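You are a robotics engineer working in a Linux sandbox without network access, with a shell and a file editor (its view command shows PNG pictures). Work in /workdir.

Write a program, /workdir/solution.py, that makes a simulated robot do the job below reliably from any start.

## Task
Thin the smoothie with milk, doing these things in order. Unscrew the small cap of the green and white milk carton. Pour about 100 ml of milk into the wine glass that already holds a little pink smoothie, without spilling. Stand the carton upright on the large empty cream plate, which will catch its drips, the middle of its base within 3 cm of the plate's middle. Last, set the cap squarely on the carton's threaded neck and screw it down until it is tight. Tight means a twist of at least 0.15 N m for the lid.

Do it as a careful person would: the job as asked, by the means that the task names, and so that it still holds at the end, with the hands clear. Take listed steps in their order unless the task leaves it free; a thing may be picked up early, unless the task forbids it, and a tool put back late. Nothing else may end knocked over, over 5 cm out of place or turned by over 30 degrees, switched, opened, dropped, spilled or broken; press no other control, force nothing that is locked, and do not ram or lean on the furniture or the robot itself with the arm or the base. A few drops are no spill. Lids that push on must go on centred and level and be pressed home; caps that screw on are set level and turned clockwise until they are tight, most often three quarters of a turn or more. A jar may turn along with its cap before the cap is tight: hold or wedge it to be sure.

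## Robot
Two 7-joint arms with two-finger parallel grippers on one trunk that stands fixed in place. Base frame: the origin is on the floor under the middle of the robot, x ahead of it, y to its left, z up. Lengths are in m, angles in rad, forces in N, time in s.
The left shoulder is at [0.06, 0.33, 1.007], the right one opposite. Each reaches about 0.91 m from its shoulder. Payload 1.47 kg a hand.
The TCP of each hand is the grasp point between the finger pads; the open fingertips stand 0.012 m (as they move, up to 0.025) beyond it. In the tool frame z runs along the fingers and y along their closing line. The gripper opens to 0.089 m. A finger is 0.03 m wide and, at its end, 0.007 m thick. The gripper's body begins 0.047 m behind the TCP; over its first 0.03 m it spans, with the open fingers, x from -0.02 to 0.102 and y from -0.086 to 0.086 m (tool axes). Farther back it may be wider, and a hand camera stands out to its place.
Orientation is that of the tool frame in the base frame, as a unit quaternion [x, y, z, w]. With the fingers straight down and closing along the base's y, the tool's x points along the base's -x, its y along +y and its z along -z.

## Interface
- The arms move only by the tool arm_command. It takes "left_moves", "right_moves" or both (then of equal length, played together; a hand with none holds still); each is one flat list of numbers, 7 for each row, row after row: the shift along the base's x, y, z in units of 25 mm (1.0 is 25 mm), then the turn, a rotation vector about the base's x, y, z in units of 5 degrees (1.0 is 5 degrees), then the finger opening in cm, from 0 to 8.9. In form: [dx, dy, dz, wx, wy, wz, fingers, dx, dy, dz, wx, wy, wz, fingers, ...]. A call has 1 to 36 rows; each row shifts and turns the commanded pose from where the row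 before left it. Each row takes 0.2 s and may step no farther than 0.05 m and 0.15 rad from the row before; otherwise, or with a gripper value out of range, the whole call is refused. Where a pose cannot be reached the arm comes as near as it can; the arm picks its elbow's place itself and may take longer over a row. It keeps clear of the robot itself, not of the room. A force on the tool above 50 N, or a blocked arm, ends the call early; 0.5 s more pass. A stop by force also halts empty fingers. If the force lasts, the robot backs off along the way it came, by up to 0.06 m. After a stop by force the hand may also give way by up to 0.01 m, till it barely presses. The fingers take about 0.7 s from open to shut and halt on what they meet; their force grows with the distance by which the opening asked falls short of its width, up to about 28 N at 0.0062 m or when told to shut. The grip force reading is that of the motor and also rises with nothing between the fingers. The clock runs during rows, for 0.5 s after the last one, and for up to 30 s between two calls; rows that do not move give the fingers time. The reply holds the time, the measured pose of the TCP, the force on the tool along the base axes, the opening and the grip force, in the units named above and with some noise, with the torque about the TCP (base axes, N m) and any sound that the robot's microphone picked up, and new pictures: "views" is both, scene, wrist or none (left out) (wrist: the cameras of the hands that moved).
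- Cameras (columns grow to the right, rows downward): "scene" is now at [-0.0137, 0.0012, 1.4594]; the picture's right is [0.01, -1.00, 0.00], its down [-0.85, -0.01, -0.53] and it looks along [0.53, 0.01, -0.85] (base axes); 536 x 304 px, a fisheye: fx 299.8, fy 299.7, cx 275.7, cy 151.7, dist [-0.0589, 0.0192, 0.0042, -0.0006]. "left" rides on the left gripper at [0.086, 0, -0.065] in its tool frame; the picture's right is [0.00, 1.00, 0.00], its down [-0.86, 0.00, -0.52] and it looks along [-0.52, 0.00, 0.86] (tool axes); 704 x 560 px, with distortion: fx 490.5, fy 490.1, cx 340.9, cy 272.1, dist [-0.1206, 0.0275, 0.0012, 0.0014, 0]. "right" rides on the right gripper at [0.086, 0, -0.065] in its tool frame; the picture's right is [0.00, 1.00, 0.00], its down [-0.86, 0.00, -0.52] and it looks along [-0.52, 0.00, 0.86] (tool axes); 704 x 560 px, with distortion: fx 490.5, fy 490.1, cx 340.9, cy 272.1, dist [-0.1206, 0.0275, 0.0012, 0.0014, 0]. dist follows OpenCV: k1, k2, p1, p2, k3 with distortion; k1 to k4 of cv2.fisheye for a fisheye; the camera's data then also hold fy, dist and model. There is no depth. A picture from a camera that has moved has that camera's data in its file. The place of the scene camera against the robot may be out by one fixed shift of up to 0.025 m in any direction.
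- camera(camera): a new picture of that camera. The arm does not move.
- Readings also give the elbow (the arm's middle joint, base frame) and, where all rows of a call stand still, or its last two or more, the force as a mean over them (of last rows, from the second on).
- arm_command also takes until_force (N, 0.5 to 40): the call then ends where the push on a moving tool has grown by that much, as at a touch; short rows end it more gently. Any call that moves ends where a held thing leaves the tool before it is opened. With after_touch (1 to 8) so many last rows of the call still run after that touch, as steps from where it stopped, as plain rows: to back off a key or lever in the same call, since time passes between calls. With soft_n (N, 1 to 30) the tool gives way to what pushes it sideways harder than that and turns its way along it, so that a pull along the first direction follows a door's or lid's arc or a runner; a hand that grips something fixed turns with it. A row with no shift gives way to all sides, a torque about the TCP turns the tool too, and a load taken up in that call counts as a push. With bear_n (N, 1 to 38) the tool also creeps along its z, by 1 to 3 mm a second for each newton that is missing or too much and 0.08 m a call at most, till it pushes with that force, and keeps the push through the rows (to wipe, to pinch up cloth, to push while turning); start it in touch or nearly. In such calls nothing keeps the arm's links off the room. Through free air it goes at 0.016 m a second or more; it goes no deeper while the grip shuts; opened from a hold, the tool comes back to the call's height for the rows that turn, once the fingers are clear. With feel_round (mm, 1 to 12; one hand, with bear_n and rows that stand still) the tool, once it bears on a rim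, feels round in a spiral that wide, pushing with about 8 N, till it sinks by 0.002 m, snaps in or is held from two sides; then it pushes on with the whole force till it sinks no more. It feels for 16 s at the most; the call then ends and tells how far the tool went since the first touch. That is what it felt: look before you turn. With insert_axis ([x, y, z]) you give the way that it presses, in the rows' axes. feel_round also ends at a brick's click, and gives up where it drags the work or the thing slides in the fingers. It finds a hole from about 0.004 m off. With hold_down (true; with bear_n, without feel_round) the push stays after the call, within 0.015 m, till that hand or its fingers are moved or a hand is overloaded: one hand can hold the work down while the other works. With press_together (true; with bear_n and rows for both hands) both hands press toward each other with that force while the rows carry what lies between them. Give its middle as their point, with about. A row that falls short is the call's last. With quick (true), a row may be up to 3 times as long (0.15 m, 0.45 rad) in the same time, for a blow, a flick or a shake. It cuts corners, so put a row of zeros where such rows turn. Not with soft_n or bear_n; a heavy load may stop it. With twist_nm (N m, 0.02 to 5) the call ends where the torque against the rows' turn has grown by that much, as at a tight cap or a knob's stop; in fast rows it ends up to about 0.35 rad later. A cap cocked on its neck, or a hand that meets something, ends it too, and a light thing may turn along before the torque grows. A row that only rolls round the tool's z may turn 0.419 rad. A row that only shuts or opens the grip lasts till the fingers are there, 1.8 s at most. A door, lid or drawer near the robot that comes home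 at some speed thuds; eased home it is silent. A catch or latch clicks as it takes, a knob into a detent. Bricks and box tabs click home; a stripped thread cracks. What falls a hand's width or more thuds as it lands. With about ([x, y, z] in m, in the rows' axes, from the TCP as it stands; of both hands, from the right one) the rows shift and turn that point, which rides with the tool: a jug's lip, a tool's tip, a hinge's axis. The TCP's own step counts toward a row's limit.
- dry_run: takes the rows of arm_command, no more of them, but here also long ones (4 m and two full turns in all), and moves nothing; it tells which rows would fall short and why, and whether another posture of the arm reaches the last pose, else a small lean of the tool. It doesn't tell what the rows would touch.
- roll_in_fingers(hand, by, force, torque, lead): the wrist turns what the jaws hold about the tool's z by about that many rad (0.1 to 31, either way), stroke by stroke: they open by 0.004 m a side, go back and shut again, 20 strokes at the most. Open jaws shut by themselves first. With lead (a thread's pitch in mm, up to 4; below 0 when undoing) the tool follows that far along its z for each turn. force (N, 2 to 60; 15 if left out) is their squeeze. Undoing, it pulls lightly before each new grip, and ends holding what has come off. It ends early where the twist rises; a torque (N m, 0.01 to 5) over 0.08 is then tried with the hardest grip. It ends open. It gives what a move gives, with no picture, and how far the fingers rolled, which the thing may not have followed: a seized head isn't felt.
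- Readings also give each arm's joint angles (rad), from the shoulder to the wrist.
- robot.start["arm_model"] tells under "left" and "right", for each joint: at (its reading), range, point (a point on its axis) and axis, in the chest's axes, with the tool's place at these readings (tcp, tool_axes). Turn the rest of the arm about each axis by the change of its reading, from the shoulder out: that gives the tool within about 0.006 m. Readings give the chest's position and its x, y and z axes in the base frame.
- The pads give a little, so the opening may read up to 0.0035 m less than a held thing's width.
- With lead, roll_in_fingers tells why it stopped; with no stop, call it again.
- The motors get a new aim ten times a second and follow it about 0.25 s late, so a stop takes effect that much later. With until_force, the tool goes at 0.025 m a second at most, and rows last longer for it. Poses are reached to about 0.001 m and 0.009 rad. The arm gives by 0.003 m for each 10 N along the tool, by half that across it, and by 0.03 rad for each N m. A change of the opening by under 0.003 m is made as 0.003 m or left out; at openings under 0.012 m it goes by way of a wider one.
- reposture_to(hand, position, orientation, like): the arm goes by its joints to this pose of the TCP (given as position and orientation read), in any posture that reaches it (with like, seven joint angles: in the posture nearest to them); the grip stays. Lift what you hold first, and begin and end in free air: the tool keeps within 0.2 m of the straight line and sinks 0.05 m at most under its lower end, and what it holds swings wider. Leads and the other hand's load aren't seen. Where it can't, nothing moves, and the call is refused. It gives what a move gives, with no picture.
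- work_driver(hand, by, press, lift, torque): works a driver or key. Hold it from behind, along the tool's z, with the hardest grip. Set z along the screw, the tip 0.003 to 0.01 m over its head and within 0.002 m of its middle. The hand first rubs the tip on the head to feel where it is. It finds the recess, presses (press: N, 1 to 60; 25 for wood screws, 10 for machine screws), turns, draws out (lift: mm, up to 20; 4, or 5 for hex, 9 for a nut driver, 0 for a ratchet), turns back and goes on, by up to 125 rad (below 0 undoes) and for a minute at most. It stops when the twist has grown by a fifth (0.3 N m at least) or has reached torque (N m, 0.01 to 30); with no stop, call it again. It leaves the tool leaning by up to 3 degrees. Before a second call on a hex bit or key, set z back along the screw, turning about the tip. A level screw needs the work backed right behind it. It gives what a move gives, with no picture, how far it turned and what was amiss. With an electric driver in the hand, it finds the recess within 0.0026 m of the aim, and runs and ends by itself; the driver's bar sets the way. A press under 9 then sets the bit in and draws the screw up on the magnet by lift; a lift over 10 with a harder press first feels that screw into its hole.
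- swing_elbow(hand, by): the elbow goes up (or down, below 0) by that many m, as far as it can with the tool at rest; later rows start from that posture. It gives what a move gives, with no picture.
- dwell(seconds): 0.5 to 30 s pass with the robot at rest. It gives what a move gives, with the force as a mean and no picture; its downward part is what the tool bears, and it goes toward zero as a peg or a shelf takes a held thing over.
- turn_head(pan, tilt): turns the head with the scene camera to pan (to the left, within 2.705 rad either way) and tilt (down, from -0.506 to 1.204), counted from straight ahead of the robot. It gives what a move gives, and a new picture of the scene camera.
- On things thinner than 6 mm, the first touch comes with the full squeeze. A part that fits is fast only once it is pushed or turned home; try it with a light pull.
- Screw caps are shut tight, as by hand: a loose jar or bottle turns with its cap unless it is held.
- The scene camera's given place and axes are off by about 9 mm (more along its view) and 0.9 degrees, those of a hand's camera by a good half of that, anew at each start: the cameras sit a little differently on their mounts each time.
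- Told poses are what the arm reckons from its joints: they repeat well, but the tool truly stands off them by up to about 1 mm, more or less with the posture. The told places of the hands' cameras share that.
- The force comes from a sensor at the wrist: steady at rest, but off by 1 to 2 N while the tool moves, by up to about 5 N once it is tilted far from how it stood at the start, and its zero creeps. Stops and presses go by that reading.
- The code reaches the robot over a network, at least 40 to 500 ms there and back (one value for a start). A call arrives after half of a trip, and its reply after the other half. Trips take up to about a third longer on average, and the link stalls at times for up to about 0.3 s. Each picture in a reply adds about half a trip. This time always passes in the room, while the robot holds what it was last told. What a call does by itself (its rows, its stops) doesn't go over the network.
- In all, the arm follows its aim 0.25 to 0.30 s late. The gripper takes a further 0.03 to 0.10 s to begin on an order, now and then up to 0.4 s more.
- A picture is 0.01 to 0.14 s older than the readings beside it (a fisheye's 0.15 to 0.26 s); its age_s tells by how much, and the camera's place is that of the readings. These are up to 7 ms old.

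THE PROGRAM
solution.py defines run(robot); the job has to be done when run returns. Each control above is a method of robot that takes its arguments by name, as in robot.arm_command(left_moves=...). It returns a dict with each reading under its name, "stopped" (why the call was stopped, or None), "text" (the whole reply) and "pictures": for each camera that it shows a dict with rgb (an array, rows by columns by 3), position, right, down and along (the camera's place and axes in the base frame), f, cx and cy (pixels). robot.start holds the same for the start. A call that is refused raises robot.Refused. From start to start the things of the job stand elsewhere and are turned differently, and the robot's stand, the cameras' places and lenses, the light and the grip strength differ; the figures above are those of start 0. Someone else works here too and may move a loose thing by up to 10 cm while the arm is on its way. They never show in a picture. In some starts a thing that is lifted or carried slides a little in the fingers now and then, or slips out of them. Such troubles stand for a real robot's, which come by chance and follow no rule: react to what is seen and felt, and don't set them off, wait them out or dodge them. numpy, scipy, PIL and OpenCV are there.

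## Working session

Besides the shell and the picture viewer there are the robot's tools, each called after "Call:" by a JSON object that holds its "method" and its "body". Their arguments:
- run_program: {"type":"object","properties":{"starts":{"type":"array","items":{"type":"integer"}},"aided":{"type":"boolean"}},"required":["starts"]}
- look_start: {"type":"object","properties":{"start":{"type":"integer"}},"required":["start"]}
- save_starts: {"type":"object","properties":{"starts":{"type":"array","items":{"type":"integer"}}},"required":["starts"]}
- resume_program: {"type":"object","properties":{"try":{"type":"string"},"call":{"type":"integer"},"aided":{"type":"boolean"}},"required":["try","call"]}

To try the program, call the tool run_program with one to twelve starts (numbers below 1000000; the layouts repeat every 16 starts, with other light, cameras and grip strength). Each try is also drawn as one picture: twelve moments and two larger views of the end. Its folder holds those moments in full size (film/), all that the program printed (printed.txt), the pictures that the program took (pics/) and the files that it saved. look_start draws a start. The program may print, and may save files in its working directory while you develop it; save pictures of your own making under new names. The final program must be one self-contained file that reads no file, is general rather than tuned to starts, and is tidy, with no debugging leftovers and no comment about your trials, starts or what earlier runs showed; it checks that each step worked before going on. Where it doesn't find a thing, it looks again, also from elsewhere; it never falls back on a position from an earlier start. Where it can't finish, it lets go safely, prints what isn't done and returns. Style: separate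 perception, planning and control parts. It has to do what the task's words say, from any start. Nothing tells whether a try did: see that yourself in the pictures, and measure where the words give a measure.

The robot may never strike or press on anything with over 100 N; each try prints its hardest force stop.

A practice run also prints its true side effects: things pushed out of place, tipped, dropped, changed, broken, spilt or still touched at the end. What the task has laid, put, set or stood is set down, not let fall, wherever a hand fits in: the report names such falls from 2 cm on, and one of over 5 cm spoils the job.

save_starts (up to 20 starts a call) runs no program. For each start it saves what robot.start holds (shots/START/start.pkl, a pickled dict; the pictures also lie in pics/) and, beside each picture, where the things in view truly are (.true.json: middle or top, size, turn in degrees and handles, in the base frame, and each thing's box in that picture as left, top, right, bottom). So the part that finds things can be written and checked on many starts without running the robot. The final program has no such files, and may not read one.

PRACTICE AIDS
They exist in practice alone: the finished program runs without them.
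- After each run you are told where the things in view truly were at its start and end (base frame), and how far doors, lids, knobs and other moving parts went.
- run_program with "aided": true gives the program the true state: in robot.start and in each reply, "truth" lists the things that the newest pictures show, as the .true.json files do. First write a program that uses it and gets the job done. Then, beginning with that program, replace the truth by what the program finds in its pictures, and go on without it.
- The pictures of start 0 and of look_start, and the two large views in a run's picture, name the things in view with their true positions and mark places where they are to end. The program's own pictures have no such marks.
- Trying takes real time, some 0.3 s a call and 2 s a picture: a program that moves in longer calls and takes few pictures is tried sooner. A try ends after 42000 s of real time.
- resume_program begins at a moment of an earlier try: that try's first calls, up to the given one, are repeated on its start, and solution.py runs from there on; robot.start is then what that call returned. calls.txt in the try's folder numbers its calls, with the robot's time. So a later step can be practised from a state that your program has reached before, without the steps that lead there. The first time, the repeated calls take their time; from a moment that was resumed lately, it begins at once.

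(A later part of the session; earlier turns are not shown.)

```bash
cd /workdir; cat build.sh; wc -l src/*.py; cat src/00_head.py src/05_const.py src/10_geometry.py
```

```text
#!/bin/bash
# usage: build.sh [final] [extra dev files]
cd /workdir
python3 - "$@" <<'P'
import glob,sys
parts=[open(f).read().strip('\n') for f in sorted(glob.glob('src/*.py'))]
s=parts[0]+'\n\n'+'\n\n\n'.join(parts[1:])+'\n'
if sys.argv[1:2]==['final']: s=''.join(l for l in s.splitlines(True) if "print('DEV" not in l)
else: s+=open('dev/spy.py').read()+''.join('\n'+open(f).read() for f in sys.argv[1:])
open('solution.py','w').write(s); compile(s,'solution.py','exec')
P
   15 src/00_head.py
   26 src/05_const.py
  113 src/10_geometry.py
  201 src/20_view.py
  263 src/30_things.py
  207 src/40_plan.py
  162 src/50_control.py
  576 src/60_job.py
 1563 total
"""Thins a smoothie with milk, with two arms.

The right hand stands the carton where both hands can work on it and holds it from the side.
The left hand unscrews the cap and keeps it, and its camera watches the level in the glass
while the right hand pours. The carton goes onto the plate, and the cap is screwed back on.
"""

from collections import namedtuple

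import cv2
import numpy as np
from scipy import ndimage
from scipy.optimize import least_squares
from scipy.spatial.transform import Rotation

# Sizes are in metres, angles in radians, forces in newtons, volumes in millilitres.
DEGREE = np.pi / 180
WANTED = 100.0

# The robot.
ROW_TIME = 0.2
OPEN = 0.089
CAMERA_PLACE = np.array([0.086, 0.0, -0.065])       # in the tool frame
CAMERA_SLANT = 31.2 * DEGREE                        # between its view and the fingers
MOUNT_SPREAD = np.array([0.004] * 3 + [0.008] * 3)  # how far it may sit off its told place

# The table: its colour, and its height as a first guess; the true one is felt later.
WOOD = np.array([168.0, 127.0, 67.0])
TABLE_GUESS = 0.76

# The carton. Its place is the middle of the white flange round its neck.
CARTON_LENGTH, CARTON_WIDTH, CARTON_HEIGHT, TOP_WIDTH = 0.090, 0.061, 0.1925, 0.057
FLANGE_RADIUS, BORE_RADIUS, NECK_HEIGHT = 0.016, 0.009, 0.0102
CAP_RADIUS, CAP_HEIGHT, CAP_CLEARANCE, THREAD_PITCH = 0.0135, 0.011, 0.003, 0.003
EMPTY_WEIGHT, MILK_WEIGHT = 0.35, 0.0101            # of the carton, and of a millilitre

# The plate and the wine glass; heights count from the table.
PLATE_RADIUS, PLATE_RIM, PLATE_FLOOR = 0.100, 0.020, 0.0065
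GLASS_RIM, POOL_GUESS = 0.199, 0.115
BOWL_HEIGHTS = [0.095, 0.102, 0.109, 0.116, 0.122, 0.129, 0.137, 0.146, 0.160, 0.199]
BOWL_RADII = [0.012, 0.022, 0.0285, 0.0325, 0.0348, 0.0367, 0.0379, 0.0382, 0.0375, 0.031]
# ---------------------------------------------------------------------------
# Geometry
# ---------------------------------------------------------------------------

UP = np.array([0.0, 0.0, 1.0])


def unit(v):
    return np.asarray(v, float) / np.linalg.norm(v)


def wrap(angle, period=2 * np.pi):
    return (angle + period / 2) % period - period / 2


def turn(rotvec):
    return cv2.Rodrigues(np.asarray(rotvec, float))[0]


def rotvec_of(R):
    return Rotation.from_matrix(R).as_rotvec()


def level_dir(heading):
    return np.array([np.cos(heading), np.sin(heading), 0.0])


def heading_of(v):
    return np.arctan2(v[1], v[0])


def at_height(p, z):
    return np.array([p[0], p[1], z], float)


def level_distance(a, b):
    return float(np.hypot(a[0] - b[0], a[1] - b[1]))


def tool_down(heading):
    """Fingers straight down, the camera's side of the hand toward the heading."""
    x = level_dir(heading)
    return np.column_stack([x, np.cross(-UP, x), -UP])


def tool_level(heading, tilt=0.0):
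    """Fingers level along the heading, camera on top, then rolled to the left by tilt."""
    z = level_dir(heading)
    return turn(-tilt * z) @ np.column_stack([UP, np.cross(z, UP), z])


def ring(radius, n=48):
    a = np.arange(n) * 2 * np.pi / n
    return radius * np.column_stack([np.cos(a), np.sin(a), np.zeros(n)])


def lattice(xs, ys, zs):
    return np.stack(np.meshgrid(xs, ys, zs, indexing="ij"), -1).reshape(-1, 3).astype(float)


class Kinematics:
    """One arm's chain of joints, from the model that the robot gives."""

    def __init__(self, model, chest, chest_axes):
        A = np.array(chest_axes).T
        self.rest = np.array(model["at"])
        self.low, self.high = np.array(model["range"]).T
        self.points = np.array(model["point"]) @ A.T + chest
        self.axes = np.array([unit(A @ a) for a in model["axis"]])
        self.tcp = A @ model["tcp"] + chest
        self.tool = Rotation.from_matrix(A @ np.array(model["tool_axes"]).T).as_matrix()
        self.shoulder = self.points[0]

    def azimuth(self, p):
        return heading_of(p - self.shoulder)

    def forward(self, q):
        """TCP, tool axes, and a point and the axis of each joint."""
        R, t = np.eye(3), np.zeros(3)
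        points, axes = np.empty((7, 3)), np.empty((7, 3))
        for i in range(7):
            points[i], axes[i] = R @ self.points[i] + t, R @ self.axes[i]
            R = R @ turn(self.axes[i] * (q[i] - self.rest[i]))
            t = points[i] - R @ self.points[i]
        return R @ self.tcp + t, R @ self.tool, points, axes

    def margin(self, q):
        """How far the nearest joint is from an end of its range."""
        return float(min((q - self.low).min(), (self.high - q).min()))

    def solve(self, p, R, seed, steps=60):
        """Joint angles for a pose, near the seed and away from the joints' ends; or None."""
        q = np.clip(seed, self.low, self.high)
        for i in range(steps):
            tcp, tool, points, axes = self.forward(q)
            error = np.r_[p - tcp, 0.25 * rotvec_of(R @ tool.T)]
            J = np.vstack([np.cross(axes, tcp - points).T, 0.25 * axes.T])
            inverse = J.T @ np.linalg.inv(J @ J.T + 1e-4 * np.eye(6))
            step = inverse @ error
            if i < steps - 12:
                away = np.maximum(self.low + 0.6 - q, 0) - np.maximum(q - self.high + 0.6, 0)
                wish = 0.5 * away + 0.05 * (seed - q)
                step += wish - inverse @ (J @ wish)
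            size = np.abs(step).max()
            if size < 1e-3:
                break
            q = np.clip(q + step * min(1.0, 0.3 / size), self.low, self.high)
        return q if np.linalg.norm(error) < 1.5e-3 else None


def finger_reach(gap):
    """How far the fingertips stand beyond the TCP at this opening."""
    return np.sqrt(0.055 ** 2 - (gap / 2 - 0.009) ** 2) - 0.030
```

```bash
cd /workdir; cat src/60_job.py
```

```text
# ---------------------------------------------------------------------------
# Control: the job
# ---------------------------------------------------------------------------

CARTON_SQUEEZE = 0.054       # opening asked for a gentle grip on the carton
CAP_SQUEEZE = 0.020          # and for a firm one on the cap
ROUND_CARTON = 0.075         # opening that passes round the carton
ROUND_CAP = 0.045            # and round the cap
LOOSE_CAP = 0.0035           # how much higher a cap sits before it is screwed down
TIGHT = 0.25                 # twist on the cap, in N m
DRIBBLE = 3.0                # milk that still arrives when the carton is tilted back


def attempt(step, recover, tries=4):
    """Runs a step; after a setback it recovers and tries again."""
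    for number in range(tries):
        try:
            if number > 0:
                recover()
            return step()
        except Trouble as trouble:
            if number == tries - 1:
                raise
            print(f"Trying again: {trouble}.")


class Job:
    """The steps of the job, and what is known of the things on the table."""

    def __init__(self, robot):
        self.link = Link(robot)
        self.left, self.right = Hand(self.link, "left"), Hand(self.link, "right")
        self.table = TABLE_GUESS
        self.carton = self.plate = self.pool = None
        self.clearance = self.spot = None
        self.hold = None             # the right hand's side grip on the carton
        self.lifted = False          # whether the right hand bears the carton
        self.way_back = []           # its poses between the work spot and the glass
        self.cap_off = False         # whether the left hand has taken the cap off the neck
        self.milk = None             # in the carton before the pour
        self.first_level = None      # in the glass before the pour
        self.poured = 0.0

    # Looking

    def survey(self):
        """Finds the carton, the plate and the glass, and maps the bare table."""
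        hands = self.left, self.right
        views = [hand.view_in(self.link.robot.start) for hand in hands]
        for ahead, lean in ((0.38, 0.15), (0.46, 0.45), (0.36, -0.15), (None, None)):
            things = [find(views, self.table) for find in (find_carton, find_plate, find_pool)]
            if all(thing is not None for thing in things):
                break
            if ahead is None:
                names = [name for name, thing in zip(("carton", "plate", "glass"), things) if thing is None]
                raise Trouble(f"the {' and the '.join(names)} could not be found")
            for hand in hands:
                views.append(hand.look_from(survey_pose(hand, ahead, lean)))
        self.carton, self.plate, self.pool = things
        self.clearance = bare_table(views, self.table, self.carton, self.plate)
        self.left.travel(resting_pose(self.left))

    def seek(self, hand, name, find, near):
        """Looks for a thing from high up, from several sides of where it was last seen."""
        target = at_height(near, self.table + 0.08)
        outward = np.sign(hand.arm.shoulder[1])
        hand.rise_to(self.table + CARTON_HEIGHT + HOVER)
        for aside in (-50, -95, 0, 45):
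            bearing = hand.arm.azimuth(target) + np.pi + outward * aside * DEGREE
            try:
                view = hand.look_from(viewpoint(hand, target, 0.48, 65 * DEGREE, bearing))
            except Trouble:
                continue
            found = find([view], self.table)
            if found is not None:
                return found
        raise Trouble(f"the {name} could not be found again")

    def calibrate(self, hand):
        """Measures the carton from all sides, which also tells how the hand's camera sits."""
        views = [hand.look_from(pose) for pose in calibration_poses(hand, self.carton.flange)]
        carton = calibrate_on_carton(views, self.table)
        if carton is None:
            raise Trouble("the carton did not stay in its place")
        self.carton = carton

    def expect_carton(self, seen, aim, leeway):
        self.carton = seen or aim
        if not seen or level_distance(seen.flange, aim.flange) > leeway or abs(wrap(seen.yaw - aim.yaw, np.pi)) > 0.2:
            raise Trouble("the carton is not where it was")

    # Taking hold of the carton

    def take_carton(self):
        self.spot = work_spot(self.left, self.right, self.clearance, self.table, self.plate, self.pool)
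        self.hover_over_carton()
        self.move_to_spot()
        self.grip_from_side()

    def hover_over_carton(self):
        for _ in range(5):
            aim = self.carton
            self.right.travel(down_pose(self.right, aim.flange + HOVER * UP, [aim.yaw, aim.yaw + np.pi]))
            seen = find_carton([self.right.look()], self.table)
            self.carton = seen or self.seek(self.right, "carton", find_carton, aim.flange)
            if seen and level_distance(seen.flange, aim.flange) < 0.02 and abs(wrap(seen.yaw - aim.yaw, np.pi)) < 0.15:
                return
        raise Trouble("the right hand could not line up with the carton")

    @property
    def grips_carton(self):
        return CARTON_SQUEEZE + 0.002 < self.right.gap < CARTON_WIDTH + 0.003

    def squeeze_carton(self):
        self.right.set_fingers(CARTON_SQUEEZE)
        if not self.grips_carton:
            raise Trouble("the fingers did not close on the carton's sides")

    def move_to_spot(self):
        """Takes the carton by its top, weighs it, and stands it ready for the side grip."""
        hand, flange = self.right, at_height(self.carton.flange, self.table + CARTON_HEIGHT)
        heading = heading_of(hand.axes[:, 0])
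        hand.go(flange + 0.03 * UP, tool_down(heading + wrap(self.carton.yaw - heading, np.pi)), speed=0.12)
        try:
            hand.go(flange + TOP_GRIP * UP, until_force=5.0)
        except Trouble:
            hand.rise_to(flange[2] + HOVER)
            self.calibrate(hand)
            raise
        free_force, grip_height = hand.lift_force, hand.position[2]
        self.squeeze_carton()
        self.lifted = True
        hand.go(hand.position + 0.035 * UP, speed=0.06)
        weight = free_force - hand.lift_force
        if weight < EMPTY_WEIGHT + 0.8 * WANTED * MILK_WEIGHT:
            raise Trouble("the carton did not come up with the hand")
        self.milk = (weight - EMPTY_WEIGHT) / MILK_WEIGHT
        lift = carrying_lift(self.clearance, flange, self.spot, self.pool, 0.035)
        hand.rise_to(grip_height + lift, speed=0.12)
        heading = side_heading(hand, self.spot)
        hand.travel(down_pose(hand, at_height(self.spot, grip_height + lift), [heading, heading + np.pi]), speed=0.13)
        self.carton = Carton(self.spot + CARTON_HEIGHT * UP, heading)
        hand.touch_down(lift)
        print('DEV top slide', hand.position[2] - grip_height, 'lift', lift, 'spot', self.spot, 'milk', self.milk)
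        self.lifted = False
        hand.set_fingers(OPEN)

    def grip_from_side(self):
        hand, aim = self.right, self.carton
        behind = aim.flange - 0.105 * level_dir(aim.yaw)
        hand.rise_to(aim.flange[2] + 0.19)
        hand.repose(side_pose(hand, behind + 0.165 * UP, aim.yaw))
        hand.go(behind + 0.10 * UP)
        self.expect_carton(find_carton([hand.look()], self.table), aim, 0.025)
        hand.go(behind - SIDE_GRIP[0] * UP)
        self.calibrate(self.left)
        self.expect_carton(self.carton, aim, 0.03)
        R = tool_level(aim.yaw + wrap(self.carton.yaw - aim.yaw, np.pi))
        hand.go(self.carton.flange - 0.08 * R[:, 2], R, about=SIDE_GRIP)
        hand.go(self.carton.flange, R, about=SIDE_GRIP, until_force=3.0)
        self.squeeze_carton()
        self.expect_carton(fit_carton([self.left.look()], self.carton), self.carton, 0.008)
        self.hold = Hold(hand.look(), self.carton)

    def clear_off(self):
        """Leaves the carton standing and takes both hands back up, fingers downward."""
        hand = self.right
        self.left.rise_to(self.table + CARTON_HEIGHT + HOVER)
        self.left.travel(resting_pose(self.left))
        self.release_carton()
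        if hand.axes[2, 2] > -0.5:
            hand.rise_to(self.table + 0.36)
            hand.repose(resting_pose(hand))

    def release_carton(self):
        hand = self.right
        if self.lifted and self.grips_carton:
            if self.hold:
                self.back_to_spot()
                self.set_down(self.table)
            else:
                hand.touch_down(hand.position[2] - (self.table + CARTON_HEIGHT + TOP_GRIP))
        self.lifted, self.hold = False, None
        hand.set_fingers(OPEN)
        if hand.position[2] < self.table + CARTON_HEIGHT + 0.05:
            hand.go(hand.position - 0.03 * hand.axes[:, 2], speed=0.08)
        hand.rise_to(self.table + CARTON_HEIGHT + 0.11)

    # The cap

    @property
    def grips_cap(self):
        return abs(self.left.gap - 2 * CAP_RADIUS) < 0.003

    def open_carton(self):
        self.feel_top()
        self.table = self.carton.flange[2] - CARTON_HEIGHT
        self.unscrew(0.0)

    def feel_top(self):
        """Feels the height of the carton's top with the left fingertips, on both sides of the cap."""
        hand, flange = self.left, self.carton.flange
        hand.set_fingers(ROUND_CAP)
        hand.travel(down_pose(hand, flange + 0.045 * UP, self.carton.yaw + np.array([-0.5, 0.5]) * np.pi))
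        hand.touch_down(0.045 - finger_reach(ROUND_CAP))
        felt = at_height(flange, hand.position[2] - finger_reach(ROUND_CAP) + 0.0015)
        print('DEV touch', felt[2], flange)
        if abs(felt[2] - flange[2]) > 0.006:
            raise Trouble("the fingertips did not meet the carton's top")
        self.carton = self.carton._replace(flange=felt)

    def reach_round_cap(self, raised):
        """Brings the open fingers round the cap, which sits this much higher than when it is tight."""
        hand = self.left
        hand.set_fingers(ROUND_CAP)
        hand.go(self.carton.flange + (CAP_GRIP + raised) * UP, tool_down(heading_of(hand.axes[:, 0])), speed=0.05)

    def unscrew(self, raised):
        hand = self.left
        self.reach_round_cap(raised)
        hand.set_fingers(CAP_SQUEEZE)
        if not self.grips_cap:
            raise Trouble("the fingers did not close on the cap")
        if not any("come off" in hand.roll(by=-12, force=30, lead=-THREAD_PITCH * 1000) for _ in range(3)):
            raise Trouble("the cap did not come off")
        self.cap_off = True
        hand.go(hand.position + 0.03 * UP, speed=0.05)
        hand.rise_to(self.carton.flange[2] + HOVER)
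        self.check_cap()

    def check_cap(self):
        if not self.grips_cap:
            raise Trouble("the cap is not in the hand")

    def leave_cap(self):
        """Opens the left hand where it is, at the neck, and lifts it off."""
        self.cap_off = False
        self.left.set_fingers(ROUND_CAP)
        self.left.rise_to(self.carton.flange[2] + HOVER)

    def look_at_neck(self, twist):
        hand, flange = self.left, self.carton.flange
        return hand.look_from(down_pose(hand, flange + HOVER * UP, [hand.arm.azimuth(flange) + twist]))

    def seat_cap(self):
        """Sets the cap on the neck, and feels round till it has sunk over it."""
        hand = self.left
        views = [self.look_at_neck(twist * DEGREE) for twist in (-55, 95)]
        self.check_cap()
        self.expect_carton(fit_carton(views, self.carton), self.carton, 0.02)
        seat, R = self.carton.flange + (CAP_GRIP + LOOSE_CAP) * UP, tool_down(heading_of(hand.axes[:, 0]))
        for along_pads in (0.0, 0.004, -0.004):
            hand.rise_to(seat[2] + 0.013, speed=0.05)
            hand.go(seat + 0.013 * UP + along_pads * R[:, 0], R, speed=0.1)
            hand.touch_down(0.011)
            print('DEV touched', hand.position - seat)
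            hand.stay(bear_n=6, feel_round=4)
            print('DEV seated', hand.position - seat, hand.reading("ft_force"))
            if hand.position[2] < seat[2] + 0.0025:
                return
        raise Trouble("the cap did not go over the neck")

    def screw_on(self):
        hand, lead = self.left, THREAD_PITCH * 1000
        self.seat_cap()
        self.cap_off = False
        hand.roll(by=1.5, force=20, lead=lead, torque=TIGHT)
        self.reach_round_cap(LOOSE_CAP - 0.001)
        tight = any("torque" in hand.roll(by=6, force=20, lead=lead, torque=TIGHT) for _ in range(2))
        self.leave_cap()
        lift = self.cap_lift()
        print('DEV lift', lift, tight)
        if not tight or lift > CAP_CLEARANCE + 0.0015:
            raise Trouble("the cap is not screwed down")

    def cap_lift(self):
        """Looks how far above the flange the cap sits."""
        for twist in (None, -55, 50):
            lift = cap_lift(self.left.look() if twist is None else self.look_at_neck(twist * DEGREE), self.carton)
            if lift is not None:
                return lift
        raise Trouble("the cap is not seen on the neck")

    def take_cap_back(self):
        """Gets the cap off the neck again, to set it on anew."""
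        if self.cap_off and self.grips_cap:
            self.left.rise_to(self.carton.flange[2] + HOVER)
        else:
            self.leave_cap()
            self.unscrew(self.cap_lift() - CAP_CLEARANCE)

    def lay_cap_down(self):
        hand = self.left
        spot = cap_spot(hand, self.clearance, self.table, self.plate, self.pool, self.carton)
        high = max(hand.position[2], self.table + CARTON_HEIGHT + HOVER)
        hand.rise_to(high)
        hand.travel(down_pose(hand, at_height(spot, high), hand.arm.azimuth(spot) + np.array([-1.0, 0.0, 1.0])))
        hand.go(spot + 0.05 * UP)
        hand.touch_down(0.05 - CAP_GRIP + CAP_CLEARANCE)
        hand.set_fingers(ROUND_CAP)
        hand.rise_to(high)

    # Carrying the open carton

    def follow_carton(self):
        self.hold.follow(self.right.look())
        print('DEV hold', self.hold.shift, '%.3f' % self.hold.pitch, 'LOST' * self.hold.lost)

    def check_hold(self):
        """Follows the carton's sliding in the fingers; a long slide calls for a new grip."""
        self.follow_carton()
        if not self.hold.sound:
            raise Trouble("the carton slid in the fingers")

    def holding_axes(self, heading, tilt=0.0):
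        """The tool's axes with which the held carton hangs upright, or at this tilt."""
        return tool_level(heading, tilt) @ turn([0, -self.hold.pitch, 0])

    def carry(self, place, lift, heading=None):
        """Brings the upright carton's base this far above a place on the table."""
        heading = side_heading(self.right, place) if heading is None else heading
        self.right.go(at_height(place, self.table + lift), self.holding_axes(heading), about=self.hold.base,
                      speed=0.14, spin=0.6)

    def raise_to(self, lift):
        """Brings the hanging carton straight up, if its base is less than this far above the table."""
        base = self.right.in_base(self.hold.base)
        if base[2] < self.table + lift - 0.006:
            self.carry(base, lift, heading_of(self.right.axes[:, 2]))

    def lift_carton(self):
        """Lifts the standing carton straight up; if it does not come along, it is gripped anew."""
        floor = self.carton.flange[2] - CARTON_HEIGHT
        for _ in range(4):
            self.lifted = True
            self.right.go(self.right.position + (self.table + LOW_CARRY - floor) * UP, speed=0.06)
            self.follow_carton()
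            if self.hold.sound:
                return
            print("The carton slid in the fingers; it is gripped anew.")
            self.set_down(floor)
            self.grip_again()
        raise Trouble("the carton keeps slipping")

    def back_to_spot(self):
        """Brings the lifted carton from wherever it is to above the work spot, upright."""
        hand = self.right
        while self.way_back:
            hand.go(*self.way_back[-1], speed=0.14, spin=0.5)
            self.way_back.pop()
        self.follow_carton()
        base = hand.in_base(self.hold.base)
        if hand.axes[2, 0] < 0.9:
            self.carry(self.spot, LOW_CARRY)
        elif level_distance(base, self.spot) > 0.04:
            lift = carrying_lift(self.clearance, base, self.spot, self.pool)
            self.raise_to(lift)
            self.carry(self.spot, lift)

    def set_down(self, floor):
        """Lowers the carton by feel, and opens the fingers so that it stands by itself."""
        hand = self.right
        self.follow_carton()
        hand.touch_down(max(0.0, hand.in_base(self.hold.base)[2] - floor), beyond=0.07)
        print('DEV set down', hand.in_base(self.hold.base))
        self.lifted = False
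        self.carton = Carton(at_height(hand.in_base(self.hold.base), floor + CARTON_HEIGHT),
                             heading_of(hand.axes[:, 2]))
        hand.set_fingers(ROUND_CARTON)

    def grip_again(self):
        """Takes the standing carton as it was first taken, edging up to where the camera shows it."""
        hand, R = self.right, tool_level(self.carton.yaw)
        if hand.asked_gap != ROUND_CARTON:
            hand.set_fingers(ROUND_CARTON)
        for _ in range(6):
            too_far = max(0.0, (self.carton.flange - hand.position) @ R[:, 2] - self.hold.first_flange[2] - 0.01)
            hand.go(self.carton.flange - too_far * R[:, 2], R, about=self.hold.first_flange, speed=0.06)
            self.locate_in_hand()
            if np.linalg.norm(self.hold.shift) < 0.005:
                self.squeeze_carton()
                self.locate_in_hand()
                return
        raise Trouble("the carton could not be gripped anew")

    def locate_in_hand(self):
        """Tells the standing carton's place by the right camera; out of sight, it lies farther on."""
        self.follow_carton()
        flange = self.hold.first_flange + [0, 0, 0.01] if self.hold.lost else self.hold.flange
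        self.carton = self.carton._replace(flange=at_height(self.right.in_base(flange), self.carton.flange[2]))

    def rest_carton(self):
        """Stands the carton on the work spot and takes it anew."""
        if self.lifted:
            self.back_to_spot()
            self.set_down(self.table)
        self.grip_again()

    # Pouring

    def watch_glass(self):
        """Sets the left camera on the glass, from where it can see the level during the pour."""
        for _ in range(4):
            aim, heading = self.pool, pouring_heading(self.right, self.clearance, self.pool)
            view = self.left.look_from(viewpoint(self.left, at_height(aim, self.table + 0.13), 0.32, 38 * DEGREE,
                                                 heading + 135 * DEGREE, 20 * DEGREE))
            seen = self.find_glass([view], self.table)
            self.pool = self.seek(self.left, "glass", self.find_glass, aim) if seen is None else seen
            if seen is not None and level_distance(seen, aim) < 0.03:
                if self.first_level is None:
                    self.first_level = read_level(view, self.pool, self.table) or self.pool[2]
                print('DEV glass', self.pool, self.first_level, 'moved %.3f' % level_distance(seen, aim))
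                return heading
        raise Trouble("the glass could not be kept in view")

    def find_glass(self, views, table):
        pool = find_pool(views, table, self.pool[2] - table)
        return pool if pool is not None and level_distance(pool, self.pool) < 0.14 else None

    def check_glass(self):
        seen = fit_pool([self.left.look()], self.pool, self.table)
        if seen is None or level_distance(seen, self.pool) > 0.006:
            raise Trouble("the glass is not where it was")

    def measure_poured(self):
        """Reads the level in the glass; tells whether it could be read."""
        level = read_level(self.left.look(), self.pool, self.table)
        if level is not None:
            self.pool = at_height(self.pool, level)
            self.poured = bowl_volume(self.first_level - self.table, level - self.table)
        return level is not None

    def tilt_over_glass(self, heading, tilt, **options):
        self.right.go(lip_place(self.pool, self.table, heading, tilt), self.holding_axes(heading, tilt),
                      about=self.hold.lip, **options)

    def pour(self):
        if self.poured > 0.9 * WANTED:
            return
        hand, heading = self.right, self.watch_glass()
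        brim = brim_tilt(self.milk - self.poured)
        self.lift_carton()
        for pose in way_to_glass(self.clearance, hand.position, heading_of(hand.axes[:, 2]), self.pool, heading,
                                 min(70 * DEGREE, brim - 20 * DEGREE), self.table):
            hand.go(*pose, speed=0.14, spin=0.5)
            self.way_back.append(pose)
            self.check_hold()
        self.check_glass()
        self.tilt_over_glass(heading, brim - 8 * DEGREE, speed=0.08, spin=0.3)
        self.check_hold()
        self.check_glass()
        tilt = brim - 2 * DEGREE
        for _ in range(3):
            tilt = self.let_run(heading, tilt) - 2 * DEGREE
            if self.poured > 0.9 * WANTED:
                return
        raise Trouble(f"only {self.poured:.0f} ml went into the glass")

    def let_run(self, heading, tilt):
        """Tilts step by step till the level in the glass has risen enough; gives the last tilt."""
        self.tilt_over_glass(heading, tilt, speed=0.03, spin=0.1)
        steepest = brim_tilt(max(self.milk - WANTED, 0)) + 8 * DEGREE
        flow, cycle, in_sight = 0.0, 0.0, True
        while in_sight and self.poured + DRIBBLE + flow * cycle / 2 < WANTED and tilt < steepest:
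            before, clock = self.poured, self.link.readings["time_s"]
            tilt += tilt_step(tilt, flow, WANTED - self.poured)
            self.tilt_over_glass(heading, tilt, speed=0.05, spin=0.35)
            cycle = max(self.link.readings["time_s"] - clock, 0.5)
            in_sight = self.measure_poured()
            flow = max(0.0, self.poured - before) / cycle
            print('DEV pour %.1f tilt %.1f seen %.0f flow %.1f' % (clock, tilt / DEGREE, self.poured, flow), in_sight)
        self.tilt_over_glass(heading, brim_tilt(self.milk - self.poured) - 6 * DEGREE, speed=0.1, spin=0.6)
        self.right.stay(rows=4)
        if not self.measure_poured():
            raise Trouble("the level in the glass cannot be seen")
        print('DEV poured', self.poured)
        return tilt

    # The plate

    def watch_plate(self):
        for _ in range(4):
            aim = self.plate
            self.left.rise_to(self.table + 0.36)
            view = self.left.look_from(viewpoint(self.left, aim, 0.50, 62 * DEGREE,
                                                 side_heading(self.right, aim) + 100 * DEGREE, 20 * DEGREE))
            seen = fit_plate([view], aim, least_share=0.4)
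            seen = find_plate([view], self.table) if seen is None else seen
            self.plate = self.seek(self.left, "plate", find_plate, aim) if seen is None else seen
            if seen is not None and level_distance(seen, aim) < 0.04:
                print('DEV plate', self.plate, 'moved %.3f' % level_distance(seen, aim))
                return
        raise Trouble("the plate could not be kept in view")

    def heading_at(self, place):
        """A heading with which the level hand can stand the carton at a place, and leave it."""
        headings = side_heading(self.right, place) + np.array([3, 10, -6, 17, 25]) * DEGREE
        for heading in headings:
            R = tool_level(heading)
            tcp = at_height(place, self.table + CARTON_HEIGHT) - R @ SIDE_GRIP
            back = tcp - 0.03 * R[:, 2]
            if self.right.can_reach([(p, R) for p in (tcp + LOW_CARRY * UP, tcp, back, back + 0.2 * UP)]):
                return heading
        return headings[0]

    def stand_on_plate(self):
        if not self.lifted:
            self.lift_carton()
        self.back_to_spot()
        self.watch_plate()
        place = at_height(self.plate, self.table)
        lift, heading = carrying_lift(self.clearance, self.spot, place, self.pool), self.heading_at(place)
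        print('DEV to plate: lift', lift, 'slant', (heading - side_heading(self.right, place)) / DEGREE)
        for stop in [*(stages(self.clearance, self.spot, place) if lift == LOW_CARRY else []), place]:
            self.follow_carton()
            if not self.hold.sound:
                print("The carton slid in the fingers; it is gripped anew.")
                self.set_down(self.table)
                self.grip_again()
                self.lift_carton()
            self.raise_to(lift)
            self.carry(stop, lift, heading if stop is place else None)
        seen = fit_plate([self.left.look()], self.plate, least_share=0.4)
        if seen is None or level_distance(seen, self.plate) > 0.01:
            raise Trouble("the plate is not where it was")
        self.set_down(self.table + PLATE_FLOOR)
        self.grip_again()
        if level_distance(self.carton.flange, self.plate) > 0.018:
            raise Trouble("the carton stands off the plate's middle")

    def finish(self):
        """Takes both hands off, and makes sure that the carton stands in the plate's middle."""
        self.left.rise_to(self.table + 0.40)
        for aside in (100, 140, 70):
            self.left.head_for(viewpoint(self.left, self.plate + 0.06 * UP, 0.46, 68 * DEGREE,
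                                         side_heading(self.right, self.plate) + aside * DEGREE, 20 * DEGREE))
            if self.hold:
                self.release_carton()
            view = self.left.look()
            carton, plate = fit_carton([view], self.carton), fit_plate([view], self.plate, least_share=0.4)
            print('DEV final', carton, plate)
            if carton and plate is not None and level_distance(carton.flange, plate) < 0.025:
                return
        raise Trouble("the carton was not seen standing in the middle of the plate")

    def let_go(self):
        """Sets down whatever the hands hold, and takes them away."""
        has_cap = self.cap_off and self.grips_cap
        free_left = (lambda: self.left.rise_to(self.carton.flange[2] + HOVER)) if has_cap else self.leave_cap
        for step in [free_left, self.release_carton] + has_cap * [self.lay_cap_down] if self.carton else []:
            try:
                step()
            except Trouble as trouble:
                print(f"Not all could be set down: {trouble}.")

    def steps(self):
        yield "find the things", self.survey
        yield "take hold of the carton", lambda: attempt(self.take_carton, self.clear_off)
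        yield "unscrew the cap", lambda: attempt(self.open_carton, self.leave_cap, 3)
        yield "pour the milk", lambda: attempt(self.pour, self.rest_carton, 6)
        yield "stand the carton on the plate", lambda: attempt(self.stand_on_plate, self.rest_carton, 6)
        yield "screw the cap down", lambda: attempt(self.screw_on, self.take_cap_back)
        yield "check the carton with the hands clear", self.finish


def run(robot):
    job = Job(robot)
    steps = list(job.steps())
    for number, (_, step) in enumerate(steps):
        try:
            step()
        except Trouble as trouble:
            print(f"Stopped: {trouble}. Not done: {', '.join(name for name, _ in steps[number:])}.")
            job.let_go()
            return
    print(f"Done: about {job.poured:.0f} ml poured, the carton stands on the plate, and its cap is tight.")
```

```bash
cd /workdir; cat src/40_plan.py src/50_control.py
```

```text
# ---------------------------------------------------------------------------
# Planning
# ---------------------------------------------------------------------------

Pose = namedtuple("Pose", "position axes joints")

SIDE_POSTURE = np.array([-0.4, 0.9, 1.8, 2.6, -2.1, 2.2, 2.1])   # right arm, fingers level
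SIDE_SLANT = 38 * DEGREE                     # the level hand points this far right of its arm's line
SIDE_GRIP = np.array([0.103, 0.0, 0.013])    # the flange in the tool frame, in the side grip
TOP_GRIP = -0.018                            # the TCP above the flange, in the top grip
CAP_GRIP = 0.0295                            # the TCP above the flange, with the cap screwed down
HOVER = 0.085                                # the TCP above the flange, for a close look
LOW_CARRY = 0.06                             # the open carton's base above the table, on its way
HANDY_SPOT = np.array([0.47, -0.11])         # where both arms work at their ease


class Trouble(Exception):
    """A step of the job did not work."""


def easiest(hand, options):
    """Of options (position, axes, cost) with the fingers downward, the one that suits the arm best."""
    arm, best, least = hand.arm, None, np.inf
    sense = np.sign(arm.axes[0, 2])
    for p, R, cost in sorted(options, key=lambda option: option[2]):
        if cost >= least:
            break
        twist = np.clip(wrap(heading_of(R[:, 0]) - arm.azimuth(p)), -2.6, 2.6)
        q = arm.solve(p, R, np.array([sense * arm.azimuth(p), 0.3, 0, 1.4, 0, 1.4, -sense * twist]))
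        if q is None or arm.margin(q) < 0.08 or q[3] < 0.6:
            continue
        cost += 4 * max(0, 0.45 - arm.margin(q)) + 2 * max(0, 0.9 - q[3]) + 0.1 * np.abs(q - hand.joints).max()
        if cost < least:
            best, least = Pose(p, R, q), cost
    if best is None:
        raise Trouble(f"the {hand.name} arm cannot reach where it has to go")
    return best


def down_pose(hand, p, headings):
    return easiest(hand, [(p, tool_down(heading), 0.0) for heading in headings])


def resting_pose(hand):
    """High up and to the arm's own side, out of the other arm's way."""
    p = hand.arm.shoulder + [0.26, 0.05 * np.sign(hand.arm.shoulder[1]), 0.24]
    return down_pose(hand, p, hand.arm.azimuth(p) + np.array([-2.0, 0.0, 2.0]))


def survey_pose(hand, ahead, lean):
    p = np.array([ahead, 0.55 * hand.arm.shoulder[1], hand.arm.shoulder[2] + 0.23])
    return easiest(hand, [(p, turn([0, -lean, 0]) @ tool_down(np.pi), 0.0)])


def viewpoint(hand, target, distance, elevation, bearing, leeway=30 * DEGREE):
    """A pose from which the camera sees the target in the part of its picture that is free."""
    options = []
    for aside, lower, roll in lattice([-1, -0.5, 0, 0.5, 1], [0, 1, 2], [-1, -0.5, 0, 0.5, 1]):
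        rise = elevation * (1 - 0.12 * lower)
        sight = -np.cos(rise) * level_dir(bearing + aside * leeway) - np.sin(rise) * UP
        y = turn(sight * roll * 50 * DEGREE) @ unit(np.cross(UP, sight))
        z = turn(y * (CAMERA_SLANT - 12 * DEGREE)) @ sight
        R = np.column_stack([np.cross(y, z), y, z])
        options.append((target - distance * sight - R @ CAMERA_PLACE, R,
                        0.4 * abs(aside) + 0.4 * lower + 0.4 * abs(roll)))
    return easiest(hand, options)


def calibration_poses(hand, flange):
    """Looks at the carton's top from three sides, and once with the hand leaning."""
    p, azimuth = flange + HOVER * UP, hand.arm.azimuth(flange)
    middle = tool_down(azimuth - 40 * DEGREE)
    for R in (tool_down(azimuth - 135 * DEGREE), turn(25 * DEGREE * middle[:, 1]) @ middle,
              tool_down(azimuth + 60 * DEGREE), middle):
        yield easiest(hand, [(p, R, 0.0)])


def side_heading(hand, place):
    return hand.arm.azimuth(place) - SIDE_SLANT


def side_pose(hand, p, heading):
    q = hand.arm.solve(p, tool_level(heading), SIDE_POSTURE)
    if q is None:
        raise Trouble("the right arm cannot reach the carton from the side")
    return Pose(p, tool_level(heading), q)


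def clearance_at(clearance, points):
    """The values of a map of the grid at these points."""
    cells = (np.atleast_2d(points)[:, :2] - [GRID_X[0], GRID_Y[0]]) / CELL
    return ndimage.map_coordinates(clearance, cells.T, order=0)


def free_spot(clearance, table, near, margin, limits):
    """A place on the bare table, near a wished one; limits lists places with a least and a greatest distance."""
    spots = lattice(np.arange(0.42, 0.55, 0.005), np.arange(-0.2, 0.3, 0.005), [table])

    def away(place):
        return np.linalg.norm(spots[:, :2] - place[:2], axis=1)

    room = np.min([clearance_at(clearance, spots) - margin,
                   *(np.minimum(away(place) - least, most - away(place)) for place, least, most in limits)], axis=0)
    best = np.argmax(20 * np.minimum(room, 0) + 1.5 * np.minimum(room, 0.02) - away(near))
    if room[best] < -0.025:
        raise Trouble("there is no free place on the table")
    return spots[best]


def work_spot(left, right, clearance, table, plate, pool):
    """Where both hands can work on the carton without the arms meeting."""
    return free_spot(clearance, table, HANDY_SPOT, 0.07,
                     [(left.arm.shoulder, 0.35, 0.64), (right.arm.shoulder, 0.445, 0.70),
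                      (plate, PLATE_RADIUS + 0.06, np.inf), (pool, 0.15, np.inf)])


def cap_spot(left, clearance, table, plate, pool, carton):
    """Where the left hand can lay the cap down."""
    return free_spot(clearance, table, HANDY_SPOT * [1, -1], 0.05,
                     [(left.arm.shoulder, 0.3, 0.6), (plate, PLATE_RADIUS + 0.04, np.inf),
                      (pool, 0.16, np.inf), (carton.flange, 0.17, np.inf)])


def carrying_lift(clearance, start, goal, pool, low=LOW_CARRY):
    """How high the carton's base has to go between two places: low, or above the glasses."""
    way = np.linspace(start, goal, 30)
    open_way = way[np.minimum(*(np.linalg.norm((way - end)[:, :2], axis=1) for end in (start, goal))) > 0.11]
    ends = min(level_distance(start, pool), level_distance(goal, pool))
    past_glass = min(level_distance(point, pool) for point in way) < min(0.13, ends - 0.01)
    blocked = len(open_way) > 0 and clearance_at(clearance, open_way).min() < 0.03
    return GLASS_RIM + 0.02 if past_glass or blocked else low


def stages(clearance, start, plate):
    """Places on the way to the plate at which the carton is checked, and may be set down."""
    distance = level_distance(start, plate)
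    places = [plate + (start - plate) * rest / distance for rest in (0.33, 0.17) if rest < distance - 0.06]
    return [place for place in places if clearance_at(clearance, place)[0] > 0.05]


def way_to_glass(clearance, start, first_heading, pool, heading, tilt, table):
    """The level hand's poses from the work spot to above the glass: it tilts in place, then climbs."""
    R = tool_level(heading, tilt)
    goal = at_height(pool - R @ SIDE_GRIP, table + GLASS_RIM + 0.075)
    ramp = np.clip(level_distance(start, pool) - 0.19, 0, 0.12)
    shares = np.linspace(ramp / max(level_distance(start, goal), 0.2), 0, 5)
    share = next((s for s in shares if clearance_at(clearance, start + s * (goal - start))[0] > 0.06), 0.0)
    return [(start, tool_level(first_heading, tilt)),
            (at_height(start + share * (goal - start), table + 0.245),
             tool_level(first_heading + share * wrap(heading - first_heading), tilt)),
            (goal, R)]


def pouring_heading(hand, clearance, pool):
    """The heading of the level hand at the glass: within reach, with bare table under the carton."""
    best, least = None, np.inf
    for slant in np.arange(32, 57, 4) * DEGREE:
        heading = hand.arm.azimuth(pool) - slant
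        R = tool_level(heading, np.pi / 2)
        tcp = at_height(pool, pool[2] + 0.12) - R @ SIDE_GRIP
        q = hand.arm.solve(tcp, R, np.array([0.15, 1.1, 0.9, 1.4, -2.5, 1.2, 0.8]))
        if q is None or q[3] < 0.6:
            continue
        under = tcp + lattice([-0.09, -0.045, 0], [0], [-0.05, 0, 0.05]) @ R.T
        cost = (abs(slant - 48 * DEGREE) + 3 * max(0, 1.0 - q[3])
                + 10 * np.mean(np.maximum(0.04 - clearance_at(clearance, under), 0)))
        if cost < least:
            best, least = heading, cost
    if best is None:
        raise Trouble("the glass stands too far away to pour into")
    return best


def capacity(tilt):
    """How much the open carton holds when it is tilted this far."""
    from_top = np.linspace(0, CARTON_HEIGHT - 0.002, 200)
    depth = np.clip(CARTON_WIDTH / 2 - BORE_RADIUS + from_top / np.tan(tilt), 0, CARTON_WIDTH)
    return CARTON_LENGTH * from_top[-1] * depth.mean() * 1e6


def brim_tilt(milk):
    """The tilt at which this much milk comes up to the lip."""
    tilts = np.arange(130, 40, -0.5) * DEGREE
    return float(np.interp(milk, [capacity(tilt) for tilt in tilts], tilts))


def lip_place(pool, table, heading, tilt):
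    """Over the middle of the glass, as low as the carton's flank clears the rim."""
    above = 0.030 + 0.04 * max(0.0, 1 / np.tan(tilt))
    return at_height(pool, table + GLASS_RIM + above) - 0.008 * level_dir(heading + np.pi / 2)


def tilt_step(tilt, flow, missing):
    """How much farther to tilt for a thin stream that eases off toward the end."""
    wished = np.clip(missing / 5, 3.0, 8.0)
    per_degree = capacity(tilt) - capacity(tilt + DEGREE)
    return np.clip(0.3 + 0.2 * (wished - flow), 0, 1.3) * np.clip(28 / per_degree, 1, 2.5) * DEGREE


def eased(rows):
    """Shares of a way that takes this many rows at full speed, with a gentle start and end."""
    n = 1
    while True:
        weights = np.minimum(1, np.minimum(np.arange(1, n + 1), np.arange(n, 0, -1)) / 3)
        if weights.sum() >= rows:
            return np.cumsum(weights) / weights.sum()
        n += 1
# ---------------------------------------------------------------------------
# Control: the hands
# ---------------------------------------------------------------------------


def floats(values):
    return [float(v) for v in values]


class Link:
    """The robot, and the newest readings that it has sent."""

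    def __init__(self, robot):
        self.robot = robot
        self.readings = dict(robot.start)

    def call(self, control, **arguments):
        try:
            reply = getattr(self.robot, control)(**arguments)
        except self.robot.Refused as refusal:
            raise Trouble(f"the robot refused {control}: {refusal}") from None
        self.readings.update(reply)
        return reply


class Hand:
    """One arm with its gripper and its camera."""

    def __init__(self, link, name):
        start = link.readings
        self.link, self.name = link, name
        self.arm = Kinematics(start["arm_model"][name], np.array(start["chest position"]), start["chest axes"])
        self.camera = Camera()
        self.asked_gap = OPEN

    def reading(self, what):
        return self.link.readings[f"{self.name}_{what}"]

    @property
    def position(self):
        return np.array(self.reading("position"))

    @property
    def axes(self):
        return Rotation.from_quat(self.reading("orientation")).as_matrix()

    @property
    def joints(self):
        return np.array(self.reading("joint angles"))

    @property
    def gap(self):
        return self.reading("finger_gap")

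    @property
    def lift_force(self):
        return self.reading("ft_force")[2]

    def in_base(self, point):
        return self.position + self.axes @ point

    def view_in(self, reply):
        return View(reply["pictures"][self.name], self.camera, self.position, self.axes, self.gap)

    def look(self):
        return self.view_in(self.link.call("camera", camera=self.name))

    def rows(self, poses):
        rows, (p0, R0) = [], (self.position, self.axes)
        for p, R in poses:
            rows.append(floats([*(p - p0) / 0.025, *rotvec_of(R @ R0.T) / (5 * DEGREE), self.asked_gap * 100]))
            p0, R0 = p, R
        return rows

    def play(self, poses, **options):
        """Runs through the poses, a row for each; gives why the rows were stopped, or None."""
        rows = self.rows(poses)
        for first in range(0, len(rows), 36):
            flat = [v for row in rows[first:first + 36] for v in row]
            reply = self.link.call("arm_command", **{f"{self.name}_moves": flat}, **options)
            if reply["stopped"]:
                return reply["stopped"]
        return None

    def can_reach(self, poses):
        flat = [v for row in self.rows(poses) for v in row]
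        return "every row is in reach" in self.link.call("dry_run", **{f"{self.name}_moves": flat})["text"]

    def expect(self, p, R, stopped, about=np.zeros(3)):
        off = np.linalg.norm(self.in_base(about) - p) > 0.008 or np.linalg.norm(rotvec_of(R @ self.axes.T)) > 0.05
        if stopped or off:
            raise Trouble(f"the {self.name} hand did not get to its place ({stopped or 'it fell short'})")

    def go(self, p, R=None, speed=0.2, spin=0.7, about=np.zeros(3), **options):
        """Takes a point of the tool (the TCP if none is given) straight to p."""
        p0, R0 = self.in_base(about), self.axes
        R = R0 if R is None else R
        w = rotvec_of(R @ R0.T)
        angle = np.linalg.norm(w)
        length = np.linalg.norm(p - p0) + angle * np.linalg.norm(about)
        if not length < 1.0:
            raise Trouble(f"the {self.name} hand's way is too long")
        poses = [(p0 + s * (p - p0) - turn(s * w) @ R0 @ about, turn(s * w) @ R0)
                 for s in eased(max(length / speed, angle / spin) / ROW_TIME)]
        self.expect(p, R, self.play(poses, **options), about)

    def rise_to(self, z, **options):
        if self.position[2] < z - 0.002:
            self.go(at_height(self.position, z), **options)

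    def head_for(self, pose, speed=0.235):
        """Goes straight toward a pose, turning the way round that the wrist's range allows."""
        p0, q0 = self.position, self.joints

        def axes_at(share):
            return self.arm.forward(q0 + share * (pose.joints - q0))[1]

        angle = 20 * max(np.linalg.norm(rotvec_of(axes_at(s + 0.05) @ axes_at(s).T)) for s in np.arange(0, 1, 0.05))
        shares = eased(max(np.linalg.norm(pose.position - p0) / (speed * ROW_TIME), angle / 0.14))
        return self.play([(p0 + s * (pose.position - p0), axes_at(s)) for s in shares])

    def travel(self, pose, **options):
        self.expect(pose.position, pose.axes, self.head_for(pose, **options))

    def look_from(self, pose):
        """A view from a pose, or from as near to it as the arm gets."""
        stopped = self.head_for(pose)
        if stopped:
            raise Trouble(f"the {self.name} hand did not get to its place ({stopped})")
        return self.look()

    def repose(self, pose):
        """Goes to a pose by the joints, into another posture of the arm."""
        self.link.call("reposture_to", hand=self.name, position=floats(pose.position), like=floats(pose.joints),
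                       orientation=floats(Rotation.from_matrix(pose.axes).as_quat()))
        self.expect(pose.position, pose.axes, None)

    def touch_down(self, way, beyond=0.012):
        """Sinks till something bears the hand, slowly near the end of the expected way."""
        expected, R = self.position - way * UP, self.axes
        free_force, last_stop = self.lift_force, np.inf
        while self.position[2] > expected[2] - beyond + 0.002:
            z = self.position[2]
            slow_from = min(z, expected[2] + 0.006) if last_stop == np.inf else z
            heights = np.r_[np.arange(z, slow_from, -0.003)[1:], np.arange(slow_from, expected[2] - beyond, -0.001)]
            if not self.play([(at_height(expected, height), R) for height in heights], until_force=2.5):
                break
            if self.lift_force - free_force > 1.5 or last_stop - self.position[2] < 0.0015:
                return
            last_stop = self.position[2]
        raise Trouble(f"the {self.name} hand felt nothing under it")

    def stay(self, rows=1, **options):
        return self.play([(self.position, self.axes)] * rows, **options)

    def set_fingers(self, gap):
        self.asked_gap = gap
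        self.stay()

    def roll(self, **arguments):
        """Turns what the jaws hold; gives why that ended."""
        return self.link.call("roll_in_fingers", hand=self.name, **arguments)["stopped"] or ""
```

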